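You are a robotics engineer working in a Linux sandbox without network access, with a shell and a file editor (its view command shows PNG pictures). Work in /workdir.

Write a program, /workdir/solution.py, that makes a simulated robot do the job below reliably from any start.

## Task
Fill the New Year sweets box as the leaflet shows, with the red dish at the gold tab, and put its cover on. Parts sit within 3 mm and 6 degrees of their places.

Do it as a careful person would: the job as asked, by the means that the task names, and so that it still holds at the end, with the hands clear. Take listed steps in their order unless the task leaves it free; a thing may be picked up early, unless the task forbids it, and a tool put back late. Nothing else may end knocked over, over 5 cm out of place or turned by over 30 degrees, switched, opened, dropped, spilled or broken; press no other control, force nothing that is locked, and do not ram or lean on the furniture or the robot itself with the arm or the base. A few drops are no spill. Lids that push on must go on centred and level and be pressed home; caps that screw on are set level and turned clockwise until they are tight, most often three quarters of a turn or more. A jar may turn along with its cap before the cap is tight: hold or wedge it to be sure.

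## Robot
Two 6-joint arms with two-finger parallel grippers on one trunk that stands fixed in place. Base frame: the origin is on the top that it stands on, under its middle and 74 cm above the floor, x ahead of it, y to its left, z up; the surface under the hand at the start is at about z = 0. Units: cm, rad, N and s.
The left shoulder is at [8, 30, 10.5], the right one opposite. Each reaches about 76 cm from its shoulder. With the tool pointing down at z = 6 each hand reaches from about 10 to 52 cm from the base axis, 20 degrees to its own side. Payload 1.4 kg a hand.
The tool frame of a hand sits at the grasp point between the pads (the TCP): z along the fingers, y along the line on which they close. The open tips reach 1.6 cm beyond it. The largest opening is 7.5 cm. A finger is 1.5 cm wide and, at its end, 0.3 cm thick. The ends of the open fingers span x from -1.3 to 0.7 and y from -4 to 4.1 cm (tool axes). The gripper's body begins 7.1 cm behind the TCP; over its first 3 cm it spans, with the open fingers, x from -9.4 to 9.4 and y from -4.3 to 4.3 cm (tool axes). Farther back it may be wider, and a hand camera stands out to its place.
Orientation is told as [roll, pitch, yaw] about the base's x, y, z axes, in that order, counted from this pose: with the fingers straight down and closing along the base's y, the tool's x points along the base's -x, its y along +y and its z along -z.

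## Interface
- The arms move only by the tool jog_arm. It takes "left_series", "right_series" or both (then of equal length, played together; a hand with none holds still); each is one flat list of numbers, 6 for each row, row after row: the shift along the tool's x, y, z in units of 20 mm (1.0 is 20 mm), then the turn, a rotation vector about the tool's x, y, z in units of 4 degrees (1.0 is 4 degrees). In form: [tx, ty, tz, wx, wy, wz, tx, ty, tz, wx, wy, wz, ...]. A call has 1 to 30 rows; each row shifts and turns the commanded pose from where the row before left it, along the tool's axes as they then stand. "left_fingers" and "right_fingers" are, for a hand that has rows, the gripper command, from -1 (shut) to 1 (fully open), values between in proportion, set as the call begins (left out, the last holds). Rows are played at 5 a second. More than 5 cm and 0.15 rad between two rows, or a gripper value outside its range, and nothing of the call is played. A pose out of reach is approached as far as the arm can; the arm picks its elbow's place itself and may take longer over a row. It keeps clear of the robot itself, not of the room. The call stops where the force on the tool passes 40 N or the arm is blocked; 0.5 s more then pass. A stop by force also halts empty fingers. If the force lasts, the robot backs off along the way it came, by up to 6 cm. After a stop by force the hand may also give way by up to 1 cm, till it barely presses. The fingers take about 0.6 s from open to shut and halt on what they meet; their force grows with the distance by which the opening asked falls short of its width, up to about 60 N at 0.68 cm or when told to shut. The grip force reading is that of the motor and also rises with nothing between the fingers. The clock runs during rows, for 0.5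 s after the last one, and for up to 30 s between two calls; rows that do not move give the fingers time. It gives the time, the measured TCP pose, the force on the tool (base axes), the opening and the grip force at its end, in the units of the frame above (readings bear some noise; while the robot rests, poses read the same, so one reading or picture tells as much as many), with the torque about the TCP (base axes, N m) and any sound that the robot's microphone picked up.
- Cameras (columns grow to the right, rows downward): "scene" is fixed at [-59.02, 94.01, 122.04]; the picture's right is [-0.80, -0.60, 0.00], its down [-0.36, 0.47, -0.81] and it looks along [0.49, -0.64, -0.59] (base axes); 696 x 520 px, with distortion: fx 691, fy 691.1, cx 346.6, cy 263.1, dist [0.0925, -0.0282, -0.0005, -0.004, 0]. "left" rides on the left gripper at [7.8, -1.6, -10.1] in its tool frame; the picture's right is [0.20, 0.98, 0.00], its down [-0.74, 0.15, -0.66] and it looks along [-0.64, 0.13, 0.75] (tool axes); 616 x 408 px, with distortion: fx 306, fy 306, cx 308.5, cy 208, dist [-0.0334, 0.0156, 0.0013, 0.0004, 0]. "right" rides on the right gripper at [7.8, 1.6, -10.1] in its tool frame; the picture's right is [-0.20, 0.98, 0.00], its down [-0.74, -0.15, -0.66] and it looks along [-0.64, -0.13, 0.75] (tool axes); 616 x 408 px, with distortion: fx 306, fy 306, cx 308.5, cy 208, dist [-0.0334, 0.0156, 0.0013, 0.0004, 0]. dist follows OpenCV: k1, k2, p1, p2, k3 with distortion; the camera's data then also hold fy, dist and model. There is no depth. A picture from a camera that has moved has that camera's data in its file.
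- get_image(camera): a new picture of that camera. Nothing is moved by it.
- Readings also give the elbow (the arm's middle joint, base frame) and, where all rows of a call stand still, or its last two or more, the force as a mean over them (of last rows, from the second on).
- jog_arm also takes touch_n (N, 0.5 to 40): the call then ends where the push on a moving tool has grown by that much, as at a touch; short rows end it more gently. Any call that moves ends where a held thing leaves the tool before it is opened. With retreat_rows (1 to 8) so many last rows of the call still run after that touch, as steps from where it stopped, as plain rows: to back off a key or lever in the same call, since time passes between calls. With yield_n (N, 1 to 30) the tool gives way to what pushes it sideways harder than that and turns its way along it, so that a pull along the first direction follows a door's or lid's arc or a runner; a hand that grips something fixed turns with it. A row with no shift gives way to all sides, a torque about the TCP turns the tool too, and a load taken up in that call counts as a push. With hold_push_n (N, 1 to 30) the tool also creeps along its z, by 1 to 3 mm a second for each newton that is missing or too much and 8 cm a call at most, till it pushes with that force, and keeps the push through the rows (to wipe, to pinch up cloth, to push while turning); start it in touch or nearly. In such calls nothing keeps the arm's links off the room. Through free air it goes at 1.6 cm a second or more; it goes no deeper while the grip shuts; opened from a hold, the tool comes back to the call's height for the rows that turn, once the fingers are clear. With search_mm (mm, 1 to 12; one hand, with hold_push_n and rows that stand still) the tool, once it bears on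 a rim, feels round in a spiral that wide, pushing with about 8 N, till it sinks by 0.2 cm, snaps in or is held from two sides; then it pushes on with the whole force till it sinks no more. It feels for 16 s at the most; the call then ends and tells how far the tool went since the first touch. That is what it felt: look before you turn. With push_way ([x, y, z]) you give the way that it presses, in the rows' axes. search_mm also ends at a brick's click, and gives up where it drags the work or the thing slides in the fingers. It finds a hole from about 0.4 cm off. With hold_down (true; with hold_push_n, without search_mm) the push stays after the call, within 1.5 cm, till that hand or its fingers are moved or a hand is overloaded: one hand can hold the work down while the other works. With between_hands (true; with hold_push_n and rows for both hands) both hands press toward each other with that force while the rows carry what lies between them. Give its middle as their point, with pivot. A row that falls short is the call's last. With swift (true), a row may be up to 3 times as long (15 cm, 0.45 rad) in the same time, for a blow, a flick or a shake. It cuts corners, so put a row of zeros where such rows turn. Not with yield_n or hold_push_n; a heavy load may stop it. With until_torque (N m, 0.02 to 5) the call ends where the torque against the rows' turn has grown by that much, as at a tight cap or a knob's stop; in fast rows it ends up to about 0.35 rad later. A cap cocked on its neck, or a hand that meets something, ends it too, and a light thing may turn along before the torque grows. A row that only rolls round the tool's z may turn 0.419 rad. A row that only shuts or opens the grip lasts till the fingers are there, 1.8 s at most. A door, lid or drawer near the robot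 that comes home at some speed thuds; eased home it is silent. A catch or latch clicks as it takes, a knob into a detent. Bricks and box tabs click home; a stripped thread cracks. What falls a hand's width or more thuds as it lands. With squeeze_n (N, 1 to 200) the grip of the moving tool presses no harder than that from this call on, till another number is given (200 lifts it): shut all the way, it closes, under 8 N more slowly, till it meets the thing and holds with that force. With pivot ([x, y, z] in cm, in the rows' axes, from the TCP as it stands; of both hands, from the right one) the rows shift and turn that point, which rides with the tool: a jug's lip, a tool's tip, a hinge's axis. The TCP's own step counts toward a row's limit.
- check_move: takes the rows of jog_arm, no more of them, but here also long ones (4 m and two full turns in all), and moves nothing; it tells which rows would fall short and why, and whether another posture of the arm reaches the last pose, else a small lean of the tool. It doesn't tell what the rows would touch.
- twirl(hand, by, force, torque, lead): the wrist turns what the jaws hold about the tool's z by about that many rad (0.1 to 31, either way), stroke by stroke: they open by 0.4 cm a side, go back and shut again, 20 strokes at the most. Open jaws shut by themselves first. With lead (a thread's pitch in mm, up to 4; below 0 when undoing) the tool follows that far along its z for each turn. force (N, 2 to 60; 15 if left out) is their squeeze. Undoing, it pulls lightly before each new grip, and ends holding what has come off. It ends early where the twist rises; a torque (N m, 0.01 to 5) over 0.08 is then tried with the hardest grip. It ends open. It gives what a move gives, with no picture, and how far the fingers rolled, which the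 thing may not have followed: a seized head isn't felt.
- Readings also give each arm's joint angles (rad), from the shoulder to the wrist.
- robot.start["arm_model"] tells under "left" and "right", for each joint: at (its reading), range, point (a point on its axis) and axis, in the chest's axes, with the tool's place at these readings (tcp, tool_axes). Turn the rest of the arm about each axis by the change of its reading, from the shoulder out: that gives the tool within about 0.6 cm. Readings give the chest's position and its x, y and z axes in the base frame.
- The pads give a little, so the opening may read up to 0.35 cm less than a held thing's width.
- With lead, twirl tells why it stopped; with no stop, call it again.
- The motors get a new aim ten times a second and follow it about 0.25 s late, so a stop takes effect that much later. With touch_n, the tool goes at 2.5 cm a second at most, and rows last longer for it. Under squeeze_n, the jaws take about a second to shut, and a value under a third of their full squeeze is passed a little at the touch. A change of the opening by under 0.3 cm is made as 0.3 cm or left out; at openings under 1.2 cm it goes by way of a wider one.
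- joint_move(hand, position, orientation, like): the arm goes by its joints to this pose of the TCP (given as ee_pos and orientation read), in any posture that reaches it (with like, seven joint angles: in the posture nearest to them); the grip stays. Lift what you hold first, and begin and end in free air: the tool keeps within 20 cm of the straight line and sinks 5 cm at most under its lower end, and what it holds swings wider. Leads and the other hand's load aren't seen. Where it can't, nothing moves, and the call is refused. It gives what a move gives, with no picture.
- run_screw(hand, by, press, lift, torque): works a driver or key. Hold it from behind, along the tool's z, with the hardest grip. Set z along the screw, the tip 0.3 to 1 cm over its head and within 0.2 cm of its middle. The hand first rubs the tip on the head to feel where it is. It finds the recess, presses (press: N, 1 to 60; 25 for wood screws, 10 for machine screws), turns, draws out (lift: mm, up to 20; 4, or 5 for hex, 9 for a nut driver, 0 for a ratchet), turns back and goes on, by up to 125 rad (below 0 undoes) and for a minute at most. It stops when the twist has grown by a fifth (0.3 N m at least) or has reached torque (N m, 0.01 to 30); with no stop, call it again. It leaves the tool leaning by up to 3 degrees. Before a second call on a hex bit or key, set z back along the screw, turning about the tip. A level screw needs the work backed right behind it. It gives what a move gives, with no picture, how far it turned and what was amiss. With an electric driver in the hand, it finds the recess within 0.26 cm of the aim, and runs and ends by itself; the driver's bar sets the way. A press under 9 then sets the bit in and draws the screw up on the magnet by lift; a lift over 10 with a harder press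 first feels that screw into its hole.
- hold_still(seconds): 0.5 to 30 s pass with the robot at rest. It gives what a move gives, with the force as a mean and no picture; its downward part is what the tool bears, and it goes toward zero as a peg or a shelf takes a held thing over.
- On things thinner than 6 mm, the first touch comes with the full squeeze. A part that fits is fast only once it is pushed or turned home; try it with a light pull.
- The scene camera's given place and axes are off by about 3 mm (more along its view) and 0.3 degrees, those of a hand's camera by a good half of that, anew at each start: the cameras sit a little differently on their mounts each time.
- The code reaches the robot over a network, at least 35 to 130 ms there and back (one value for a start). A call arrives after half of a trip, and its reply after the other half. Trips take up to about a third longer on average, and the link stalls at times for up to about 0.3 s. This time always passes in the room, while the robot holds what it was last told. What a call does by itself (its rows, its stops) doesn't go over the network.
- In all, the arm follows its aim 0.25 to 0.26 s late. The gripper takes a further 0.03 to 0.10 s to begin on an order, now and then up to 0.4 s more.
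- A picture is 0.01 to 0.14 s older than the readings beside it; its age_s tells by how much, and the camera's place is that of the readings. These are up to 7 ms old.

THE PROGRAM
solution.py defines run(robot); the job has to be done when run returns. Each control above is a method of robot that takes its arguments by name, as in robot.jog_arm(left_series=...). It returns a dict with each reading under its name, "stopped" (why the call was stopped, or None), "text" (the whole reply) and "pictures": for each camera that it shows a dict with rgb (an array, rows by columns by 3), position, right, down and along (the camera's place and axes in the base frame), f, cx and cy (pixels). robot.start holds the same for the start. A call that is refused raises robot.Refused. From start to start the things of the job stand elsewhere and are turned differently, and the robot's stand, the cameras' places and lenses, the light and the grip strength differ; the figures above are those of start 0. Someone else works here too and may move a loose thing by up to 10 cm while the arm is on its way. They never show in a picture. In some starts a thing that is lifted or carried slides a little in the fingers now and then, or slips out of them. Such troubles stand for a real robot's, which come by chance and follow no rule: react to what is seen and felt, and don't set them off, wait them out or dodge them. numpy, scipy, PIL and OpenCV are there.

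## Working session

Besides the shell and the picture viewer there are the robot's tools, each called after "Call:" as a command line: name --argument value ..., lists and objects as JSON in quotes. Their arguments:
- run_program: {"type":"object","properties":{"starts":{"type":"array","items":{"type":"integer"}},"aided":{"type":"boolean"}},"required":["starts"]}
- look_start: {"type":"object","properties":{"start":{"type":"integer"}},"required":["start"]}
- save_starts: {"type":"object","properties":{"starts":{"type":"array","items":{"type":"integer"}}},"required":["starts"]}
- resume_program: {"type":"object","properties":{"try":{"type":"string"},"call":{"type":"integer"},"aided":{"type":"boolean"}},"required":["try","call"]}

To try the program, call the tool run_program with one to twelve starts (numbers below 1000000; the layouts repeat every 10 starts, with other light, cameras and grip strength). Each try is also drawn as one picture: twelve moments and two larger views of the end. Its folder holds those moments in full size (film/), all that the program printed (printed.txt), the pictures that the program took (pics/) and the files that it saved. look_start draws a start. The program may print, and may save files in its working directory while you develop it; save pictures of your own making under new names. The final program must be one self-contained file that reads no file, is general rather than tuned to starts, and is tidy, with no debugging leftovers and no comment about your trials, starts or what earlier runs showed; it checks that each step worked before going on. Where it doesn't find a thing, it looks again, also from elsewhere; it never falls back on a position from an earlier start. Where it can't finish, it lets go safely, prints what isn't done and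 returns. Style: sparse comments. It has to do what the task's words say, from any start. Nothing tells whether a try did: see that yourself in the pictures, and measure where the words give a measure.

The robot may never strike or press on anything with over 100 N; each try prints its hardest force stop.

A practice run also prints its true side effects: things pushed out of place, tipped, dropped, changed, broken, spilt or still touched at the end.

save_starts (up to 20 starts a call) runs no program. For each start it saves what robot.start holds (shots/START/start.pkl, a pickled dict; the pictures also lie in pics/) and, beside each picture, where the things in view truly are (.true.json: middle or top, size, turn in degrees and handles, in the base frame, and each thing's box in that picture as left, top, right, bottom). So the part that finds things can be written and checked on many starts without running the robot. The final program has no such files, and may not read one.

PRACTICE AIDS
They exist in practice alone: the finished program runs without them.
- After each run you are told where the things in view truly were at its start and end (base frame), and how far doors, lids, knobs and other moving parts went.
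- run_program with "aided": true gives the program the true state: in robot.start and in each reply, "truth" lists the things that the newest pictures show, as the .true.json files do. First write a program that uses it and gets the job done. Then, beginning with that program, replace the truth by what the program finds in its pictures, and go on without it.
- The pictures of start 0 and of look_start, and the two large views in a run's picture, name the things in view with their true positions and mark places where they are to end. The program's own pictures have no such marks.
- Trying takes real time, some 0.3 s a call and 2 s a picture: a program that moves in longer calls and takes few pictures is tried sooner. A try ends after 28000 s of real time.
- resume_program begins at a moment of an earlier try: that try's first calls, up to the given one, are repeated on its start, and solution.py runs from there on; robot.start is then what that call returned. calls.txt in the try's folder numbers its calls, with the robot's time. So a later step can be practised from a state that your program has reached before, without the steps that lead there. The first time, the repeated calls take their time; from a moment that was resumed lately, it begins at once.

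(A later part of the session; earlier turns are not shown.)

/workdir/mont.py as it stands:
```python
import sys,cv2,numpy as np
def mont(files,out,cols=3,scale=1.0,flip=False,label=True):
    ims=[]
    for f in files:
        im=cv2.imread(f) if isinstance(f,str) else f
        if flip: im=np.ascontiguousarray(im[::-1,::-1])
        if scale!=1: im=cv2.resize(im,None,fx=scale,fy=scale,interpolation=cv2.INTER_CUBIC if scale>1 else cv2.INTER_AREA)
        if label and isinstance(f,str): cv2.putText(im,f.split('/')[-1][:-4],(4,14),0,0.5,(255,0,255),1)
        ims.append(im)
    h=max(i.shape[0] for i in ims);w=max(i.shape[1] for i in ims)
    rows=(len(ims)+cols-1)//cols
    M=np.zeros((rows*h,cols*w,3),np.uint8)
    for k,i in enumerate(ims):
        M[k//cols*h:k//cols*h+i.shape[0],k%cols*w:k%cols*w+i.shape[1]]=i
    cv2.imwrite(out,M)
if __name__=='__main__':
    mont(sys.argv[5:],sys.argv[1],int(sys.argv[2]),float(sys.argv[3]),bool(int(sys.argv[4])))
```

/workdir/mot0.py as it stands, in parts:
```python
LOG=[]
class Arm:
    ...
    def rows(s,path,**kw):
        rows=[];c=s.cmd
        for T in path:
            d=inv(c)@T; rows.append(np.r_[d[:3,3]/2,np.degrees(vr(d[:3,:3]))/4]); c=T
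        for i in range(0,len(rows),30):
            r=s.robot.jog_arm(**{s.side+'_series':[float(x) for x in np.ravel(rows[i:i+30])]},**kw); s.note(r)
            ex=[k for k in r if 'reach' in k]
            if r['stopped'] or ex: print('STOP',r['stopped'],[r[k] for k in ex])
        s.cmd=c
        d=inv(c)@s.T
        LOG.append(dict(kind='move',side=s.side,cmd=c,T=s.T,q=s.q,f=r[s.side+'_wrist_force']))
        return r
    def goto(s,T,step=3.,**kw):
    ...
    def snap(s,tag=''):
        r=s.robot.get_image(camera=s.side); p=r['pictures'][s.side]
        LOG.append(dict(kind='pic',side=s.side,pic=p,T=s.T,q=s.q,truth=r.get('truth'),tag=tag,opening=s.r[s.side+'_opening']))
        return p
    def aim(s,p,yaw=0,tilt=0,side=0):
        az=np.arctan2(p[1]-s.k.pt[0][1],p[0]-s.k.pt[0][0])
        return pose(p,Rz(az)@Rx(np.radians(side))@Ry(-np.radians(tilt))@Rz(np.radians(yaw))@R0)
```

View /tmp/a.png

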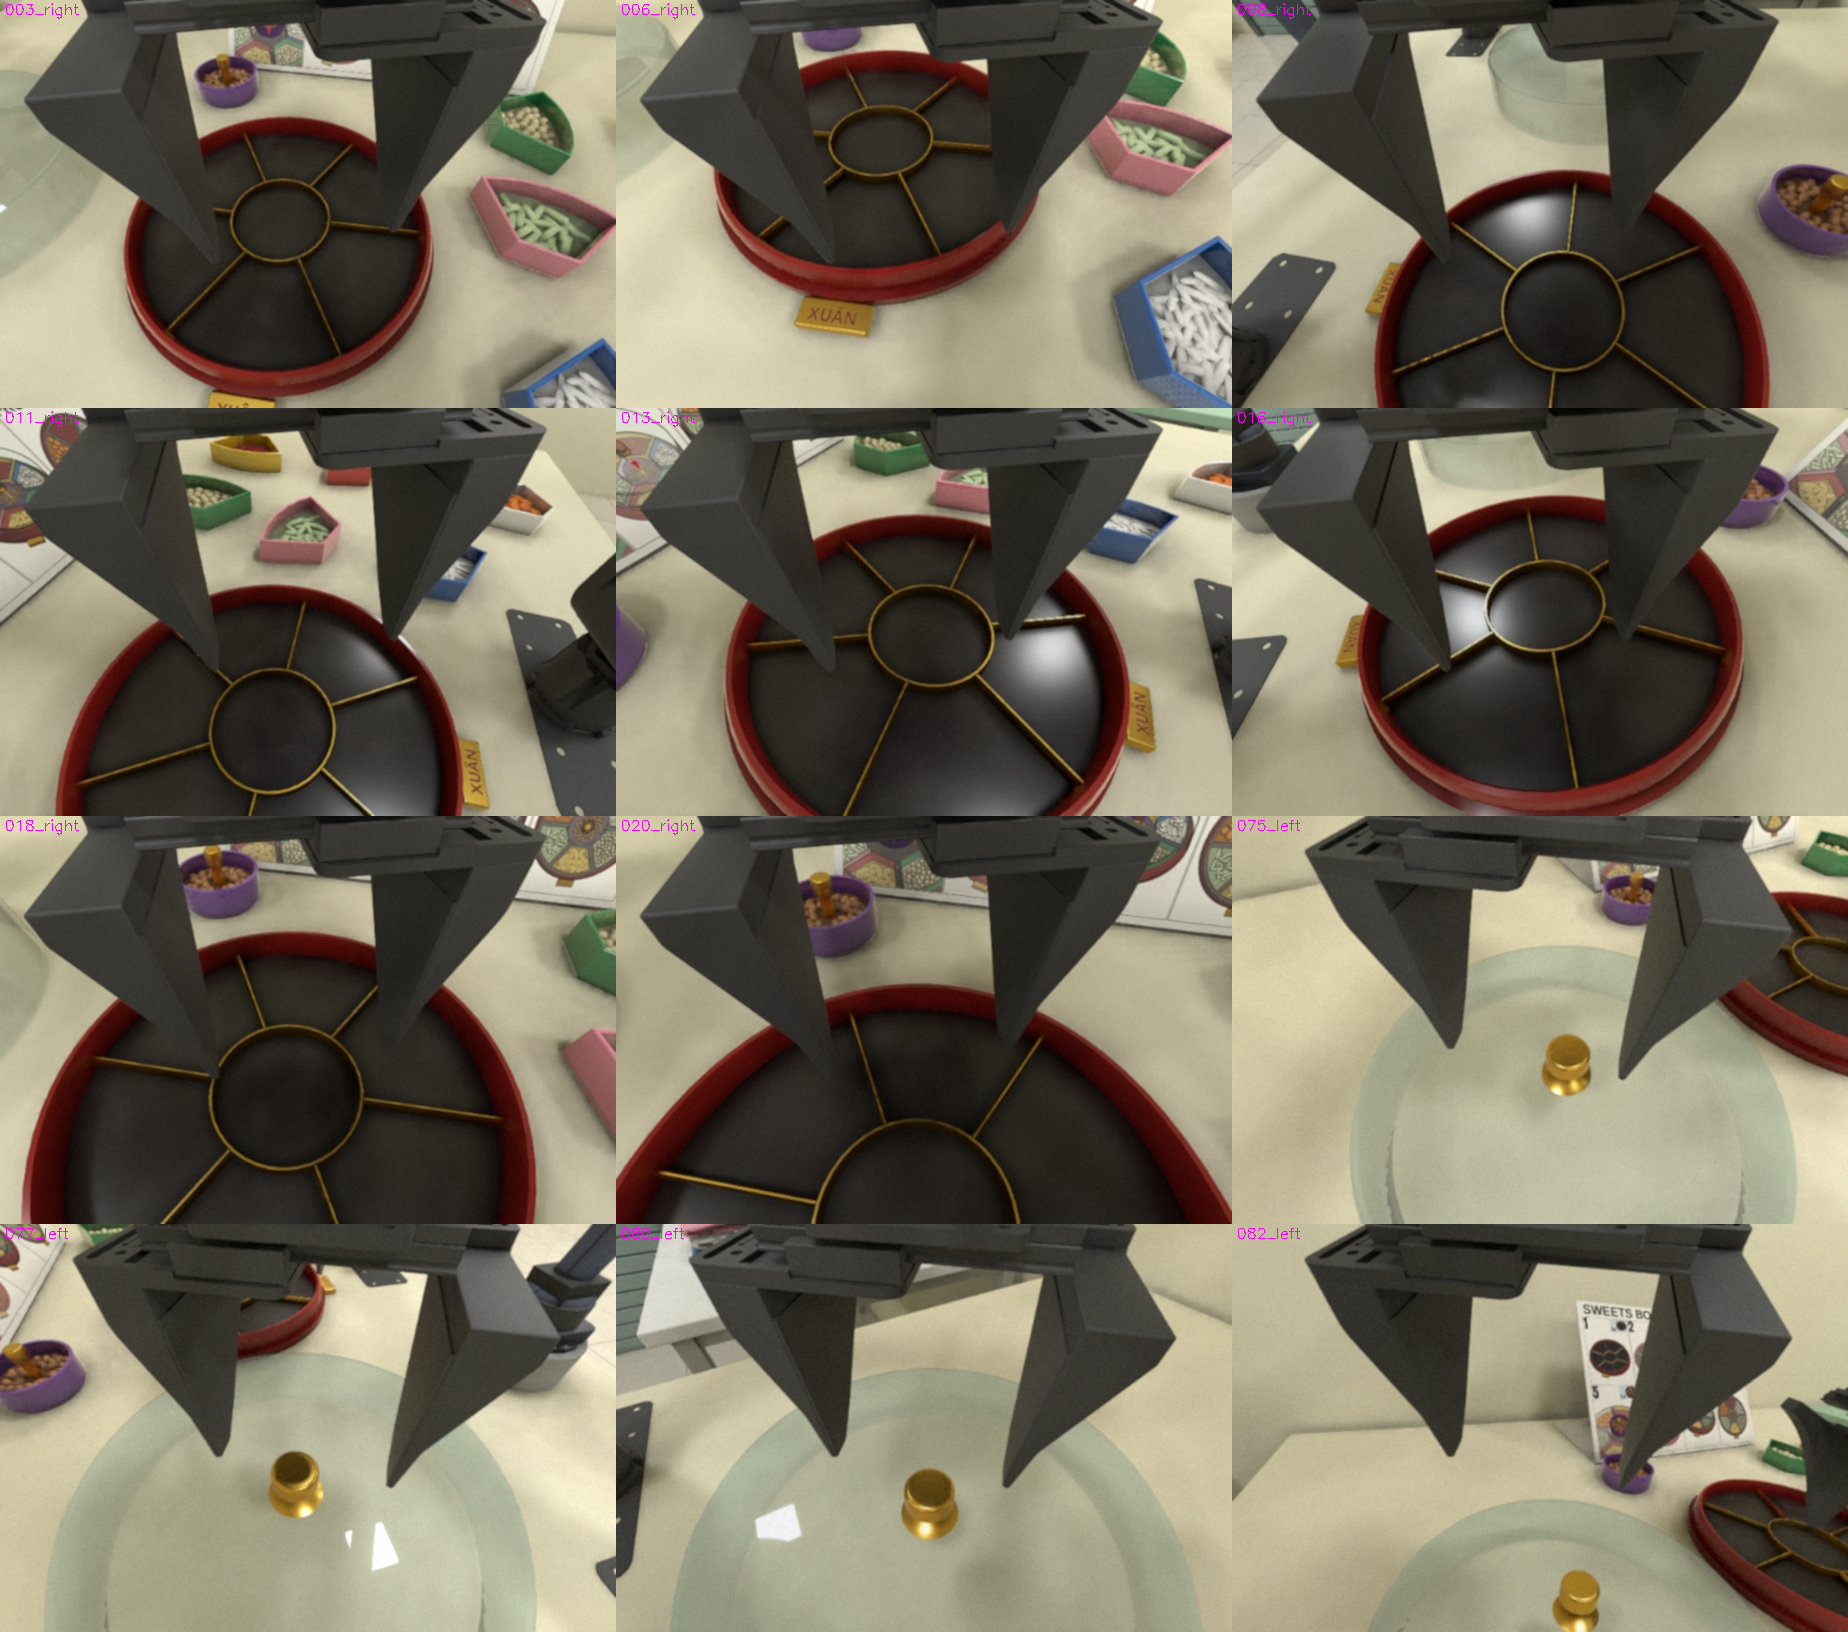

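```bash
cd /workdir; python3 - <<'E'
s=open('mot0.py').read()
s=s.replace("            if r['stopped'] or ex: print('STOP',r['stopped'],[r[k] for k in ex])\n","            if r['stopped'] or ex:\n                print('STOP',r['stopped'],[r[k] for k in ex]); c=s.T.copy(); break\n")
open('mot0.py','w').write(s)
E
cat > e1.py <<'E'
def run(robot):
    R=Arm(robot,'right');L=Arm(robot,'left')
    def v(A,p,yaw,tilt,tag,side=0):
        if A.goto(A.aim(p,yaw,tilt,side)): A.snap(tag)
    R.goto(R.aim([30,-40,12]))
    for p,y,t in [([33,-43,8],0,0),([36,-44,6],0,0),([33,-46,7],100,0),([33,-40,7],-70,0),([33,-46,12],100,0),([30,-42,6],0,25),([29,-62,7],0,0),([30,-64,7],100,0),([30,-64,7],-90,0),([8,-60,8],0,0),([22,-44,8],0,0)]:
        v(R,p,y,t,'dish')
    R.goto(R.aim([35,-22,12]))
    for p,y,t in [([47,-10,8],0,15),([46,-11,6],0,45),([49,-11,8],70,15)]:
        v(R,p,y,t,'peanut')
    R.goto(R.aim([30,-22,14]))
    for p,y,t in [([26,4,13],0,10),([26,2,10],0,45),([27,-3,10],10,55),([27,8,12],0,10)]:
        v(R,p,y,t,'cover')
    R.goto(R.aim([30,-22,14],0,10))
    L.goto(L.aim([36,28,16],0,40)); 
    v(L,[32,2,20],0,70,'grip')
    for y in (0,-45,-90,45):
        R.goto(R.aim([34,-12,12],y,0)); L.snap('grip')
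    for g in (0.5,0,-0.5,-0.8,-1):
        R.rows([R.cmd]*3,right_fingers=g); print(g,R.r['right_opening']); R.snap('fing'); 
    L.snap('grip')
    R.goto(R.aim([34,-12,12],-45,0)); L.snap('grip')
    pickle.dump(LOG,open('log.pkl','wb'))
E
cat kin.py mot0.py e1.py > solution.py
```

```text
(no output)
```

Call:
run_program --starts '[0]' --aided true

```text
start 0: the program ran to its end; ended at 89 s after 64 calls; force stops 0; side effects: none; picture: runs/005_start0/film.png
truly, at the start (base frame, cm): lacquer sweets box middle [29.0, -21.0, 1.5], turned -87.0 degrees; ginger dish middle [29.8, -64.0, 1.6], turned -102.0 degrees; lotus seed dish middle [47.0, -45.7, 1.6], turned 178.0 degrees; coconut dish middle [17.7, -42.3, 1.6], turned -175.0 degrees; melon seed dish middle [46.6, -62.1, 1.6], turned 4.0 degrees; kumquat dish middle [4.6, -59.8, 1.6], turned -125.0 degrees; winter melon dish middle [33.2, -43.4, 1.6], turned -106.0 degrees; peanut dish middle [50.0, -9.0, 2.5], turned -89.0 degrees; sweets box cover middle [28.5, 11.9, 4.2], turned -177.0 degrees
truly, at the end (base frame, cm): lacquer sweets box middle [29.0, -21.0, 1.5], turned -87.0 degrees; ginger dish middle [29.8, -64.0, 1.6], turned -102.0 degrees; lotus seed dish middle [47.0, -45.7, 1.6], turned 178.0 degrees; coconut dish middle [17.7, -42.3, 1.6], turned -175.0 degrees; melon seed dish middle [46.6, -62.1, 1.6], turned 4.0 degrees; kumquat dish middle [4.6, -59.8, 1.6], turned -125.0 degrees; winter melon dish middle [33.2, -43.4, 1.6], turned -106.0 degrees; peanut dish middle [49.9, -9.0, 2.5], turned -89.0 degrees; sweets box cover middle [28.5, 11.9, 4.2], turned -177.0 degrees; leaflet middle [65.2, -28.0, 13.3], turned -90.0 degrees

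right at [ 33. -46.   7.] err [-0.01 -0.08 -0.18] [ 0.   0.4 -0.9] f [1.3, -0.4, 0.0] minz 6.0
right at [ 33. -40.   7.] err [ 0.13  0.07 -0.23] [0.2 0.3 0.6] f [-0.8, 0.3, -0.6] minz 7.0
right at [ 33. -46.  12.] err [-0.15 -0.17 -0.45] [ 0.2  0.8 -0.6] f [0.1, -0.1, 0.2] minz 7.0
right at [ 30. -42.   6.] err [ 0.2   0.07 -0.03] [0.2 0.4 0.8] f [1.0, -0.3, 0.0] minz 6.0
right at [ 29. -62.   7.] err [-0.07  0.06  0.13] [-0.6 -0.1  0.1] f [-1.3, 2.0, -1.1] minz 6.0
right at [ 30. -64.   7.] err [-0.11 -0.12 -0.44] [ 0.3  0.4 -0.8] f [0.3, -1.0, 0.4] minz 7.0
right at [ 30. -64.   7.] err [0.02 0.09 0.03] [-0.2 -0.   0.5] f [-0.4, 0.8, -0.1] minz 7.0
right at [  8. -60.   8.] err [ 0.13  0.01 -0.26] [ 0.8  0.3 -0.2] f [0.7, -1.0, 0.4] minz 7.0
right at [ 22. -44.   8.] err [ 0.19 -0.09 -0.01] [ 0.3  0.1 -0.6] f [-0.1, -0.8, 1.4] minz 8.0
right at [ 35. -22.  12.] err [ 0.09  0.08 -0.13] [ 0.2 -0.1 -1. ] f [-0.7, -0.2, -0.1] minz 8.0
right at [ 47. -10.   8.] err [ 0.14 -0.45  0.24] [ 0.  -0.  -0.8] f [-2.0, -0.9, -0.8] minz 8.0
right at [ 46. -11.   6.] err [ 0.25 -0.05 -0.52] [-0.5  1.  -0.5] f [0.9, 0.4, 0.5] minz 6.0
right at [ 49. -11.   8.] err [ 0.14 -0.22  0.2 ] [ 0.5 -0.2 -1. ] f [-1.5, -0.3, -0.2] minz 6.0
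right at [ 30. -22.  14.] err [ 0.49  0.18 -0.05] [-0.3 -0.3  0.5] f [1.0, 0.2, 0.2] minz 8.0
right at [26.  4. 13.] err [ 0.15 -0.11  0.04] [-0.3 -0.1 -0.5] f [-0.9, -2.0, -1.5] minz 13.0
right at [26.  2. 10.] err [ 0.31  0.14 -0.16] [-0.6  0.1 -0.7] f [0.4, 0.8, 1.4] minz 10.0
right at [27. -3. 10.] err [ 0.05  0.21 -0.19] [-0.3  0.6 -0. ] f [0.5, 2.0, -0.4] minz 10.0
right at [27.  8. 12.] err [ 0.26 -0.13  0.32] [ 0.4 -0.1 -0.2] f [-1.4, -2.1, -0.8] minz 10.0
right at [ 30. -22.  14.] err [ 0.14  0.11 -0.05] [-0.   0.4  0.3] f [1.0, 0.7, 1.5] minz 12.0
left at [36. 28. 16.] err [0.11 0.02 0.01] [-0.1  0.6  0.3] f [1.0, -0.1, 0.6] minz 11.5
left at [32.  2. 20.] err [0.3  0.17 0.03] [0.3 0.4 0.7] f [1.3, -1.1, 1.1] minz 16.0
right at [ 34. -12.  12.] err [ 0.05 -0.29  0.02] [ 0.3 -0.3 -0.7] f [-1.2, -1.1, -0.3] minz 12.0
right at [ 34. -12.  12.] err [ 0.19  0.1  -0.25] [-0.3  0.6  0.6] f [1.0, 0.1, 0.4] minz 12.0
right at [ 34. -12.  12.] err [ 0.27  0.11 -0.25] [-0.3  0.7  0.5] f [0.6, 1.2, -0.1] minz 12.0
right at [ 34. -12.  12.] err [ 0.15 -0.22  0.11] [-0.  -0.1 -0.9] f [-0.5, -0.3, -0.8] minz 12.0
0.5 5.6
0 3.8
-0.5 1.91
-0.8 0.81
-1 0.0
right at [ 34. -12.  12.] err [-0.1  -0.03  0.04] [-0.  -0.1  0.5] f [-1.7, 0.3, -0.8] minz 12.0
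```

```bash
cd /workdir; python3 mont.py /tmp/a.png 3 1.0 1 $(ls runs/005_start0/pics/*_right.png | sed -n 2,19p);python3 mont.py /tmp/b.png 3 1.0 1 $(ls runs/005_start0/pics/*_left.png | tail -n +2) $(ls runs/005_start0/pics/*_right.png | tail -5)
```

```text
(no output)
```

View /tmp/a.png

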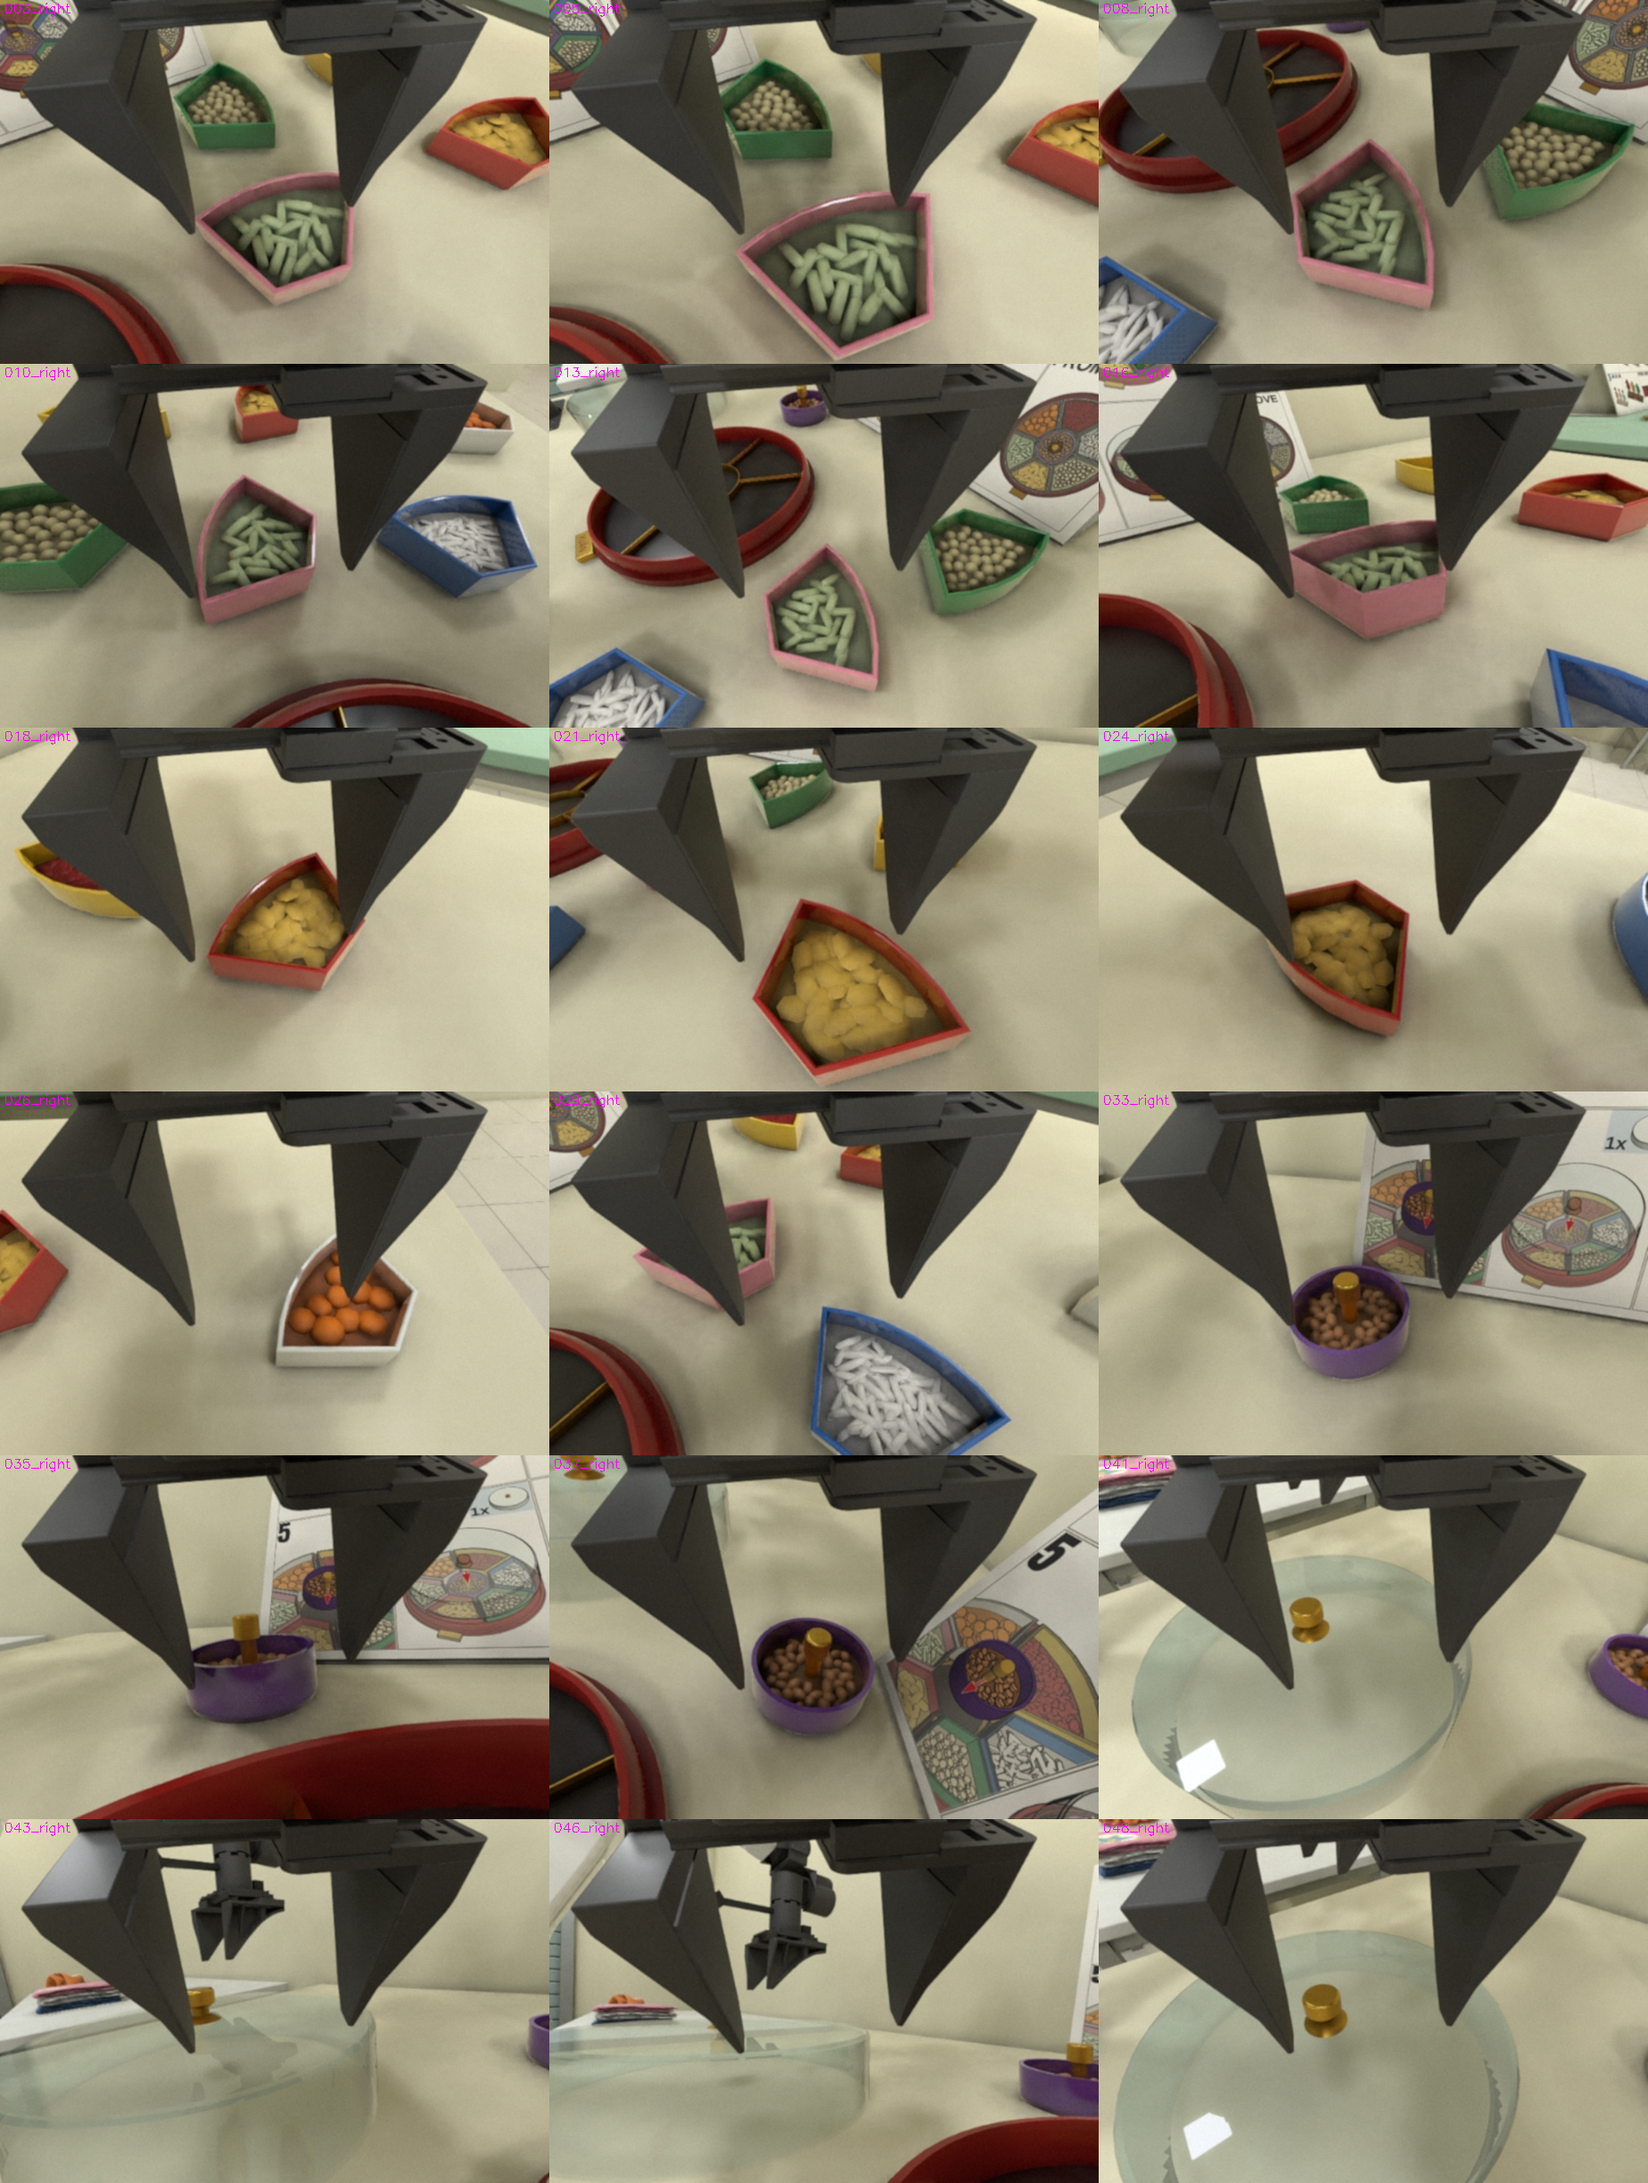

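View /tmp/b.png

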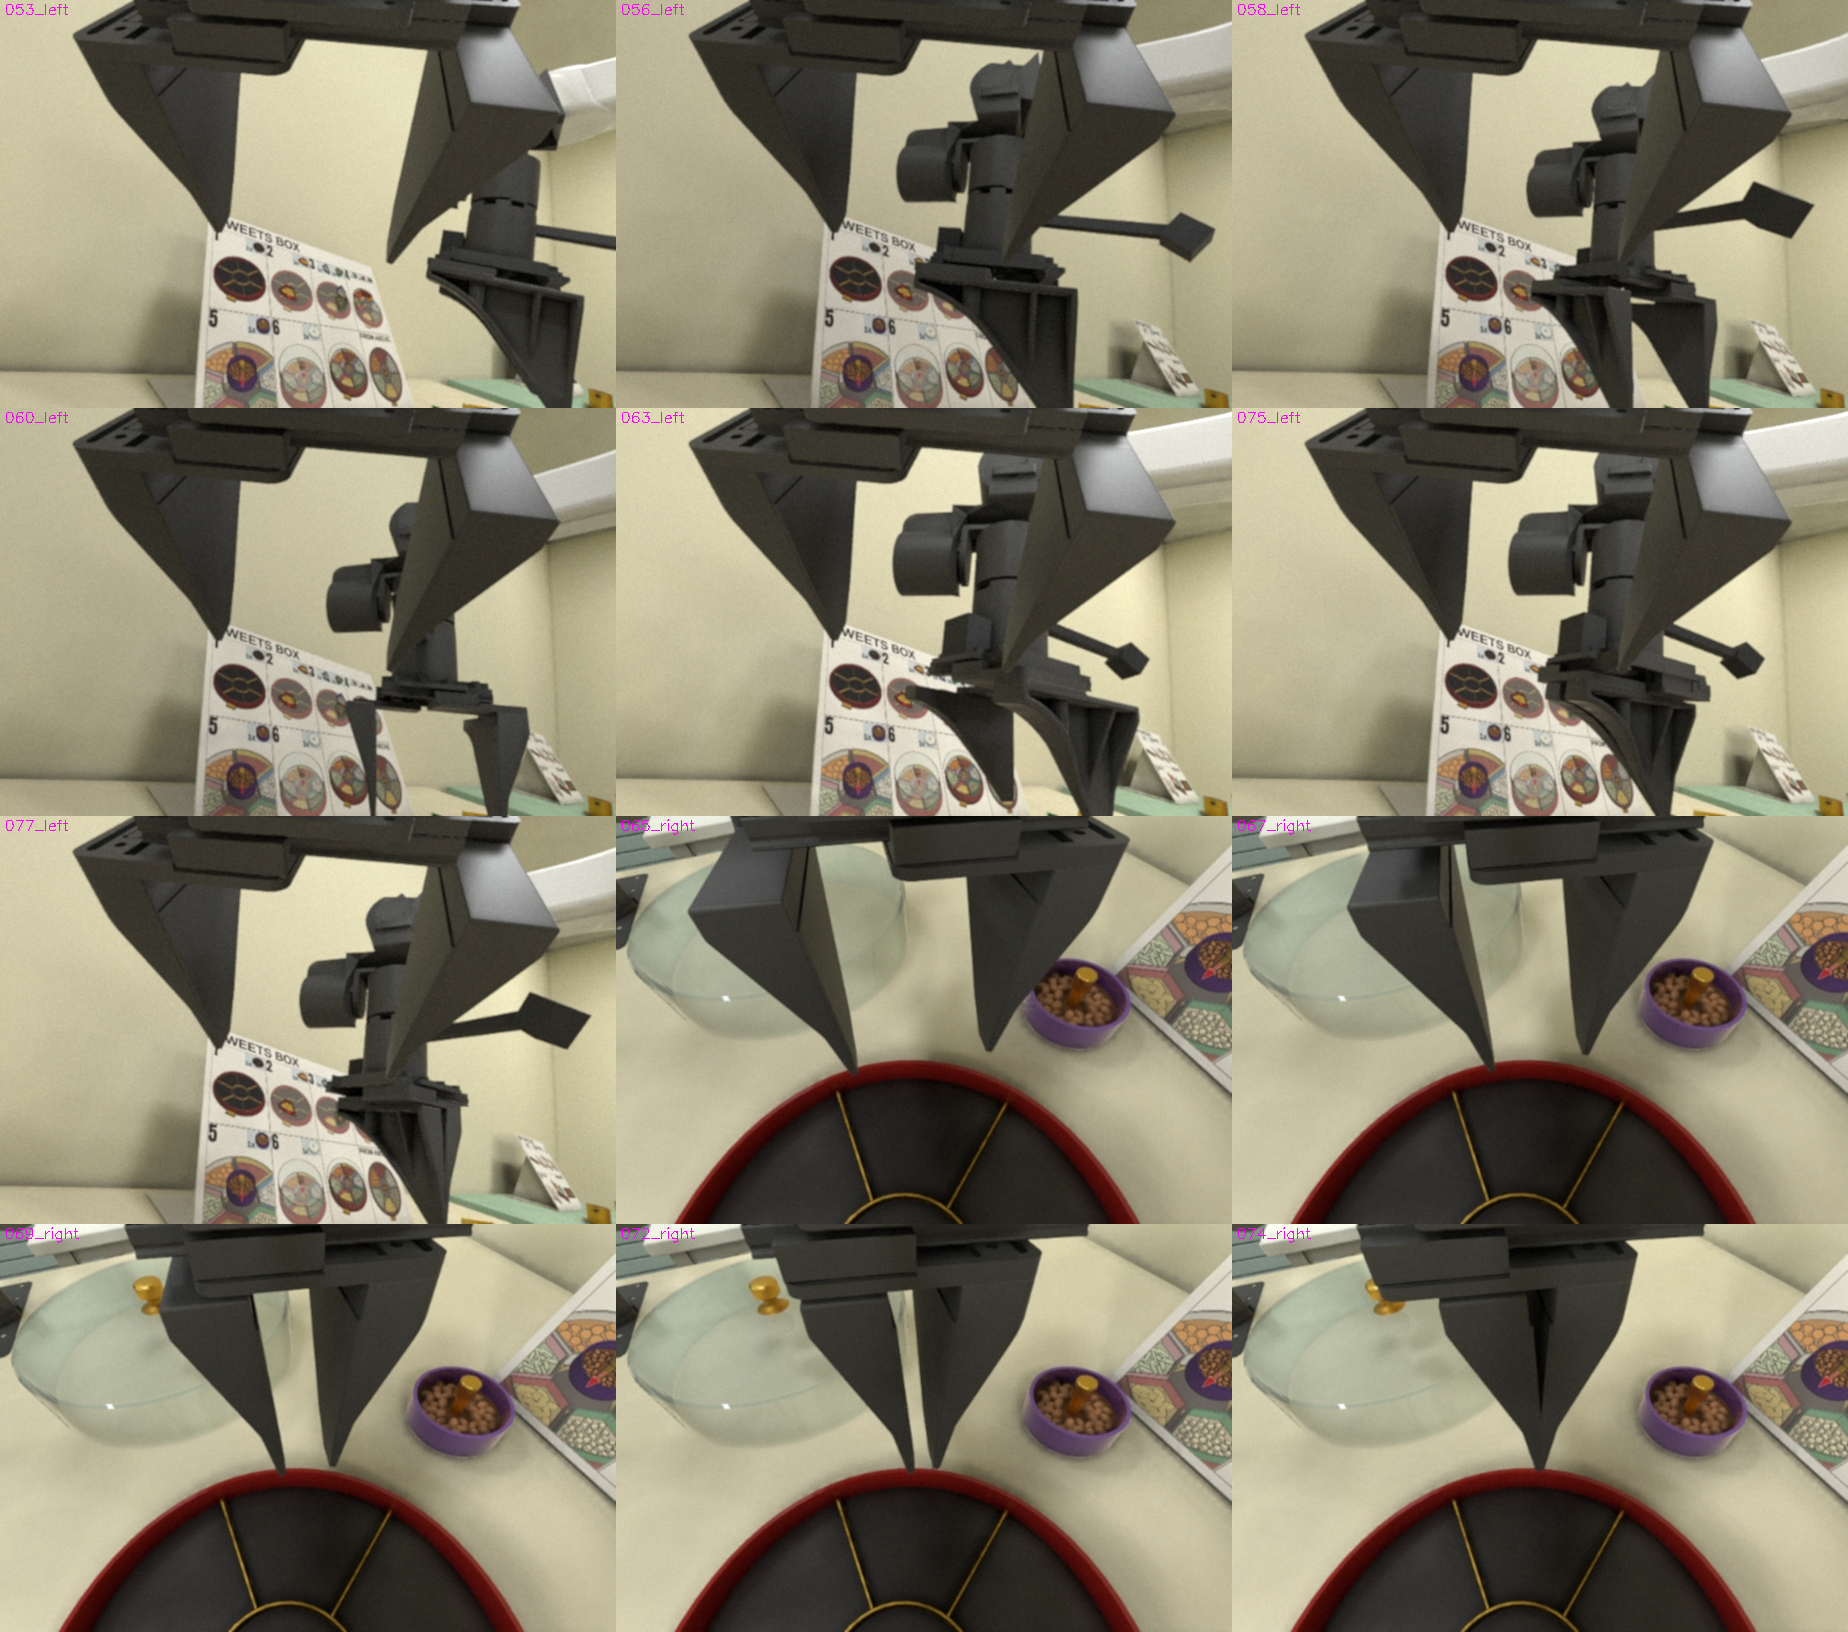

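```bash
cd /workdir; cat > zoom.py <<'E'
import cv2,numpy as np
from mont import mont
def crop(f,x,y,w,h,s,flip=True,gain=1):
    im=cv2.imread(f)
    if flip: im=im[::-1,::-1]
    im=np.clip(im[y:y+h,x:x+w]*float(gain),0,255).astype(np.uint8)
    return cv2.resize(im,None,fx=s,fy=s,interpolation=cv2.INTER_CUBIC)
if __name__=='__main__':
    a='runs/004_start0/pics/';b='runs/005_start0/pics/'
    mont([crop(a+'006_right.png',90,200,200,140,4,gain=1.4),crop(b+'013_right.png',20,90,200,140,4,gain=1.4),crop(b+'035_right.png',190,160,200,140,4,gain=1.3),crop(b+'048_right.png',200,170,100,70,8),
      crop(b+'005_right.png',200,205,240,200,3.3),crop(a+'020_right.png',180,170,200,160,4,gain=2)],'/tmp/a.png',2)
E
python3 zoom.py
```

```text
(no output)
```

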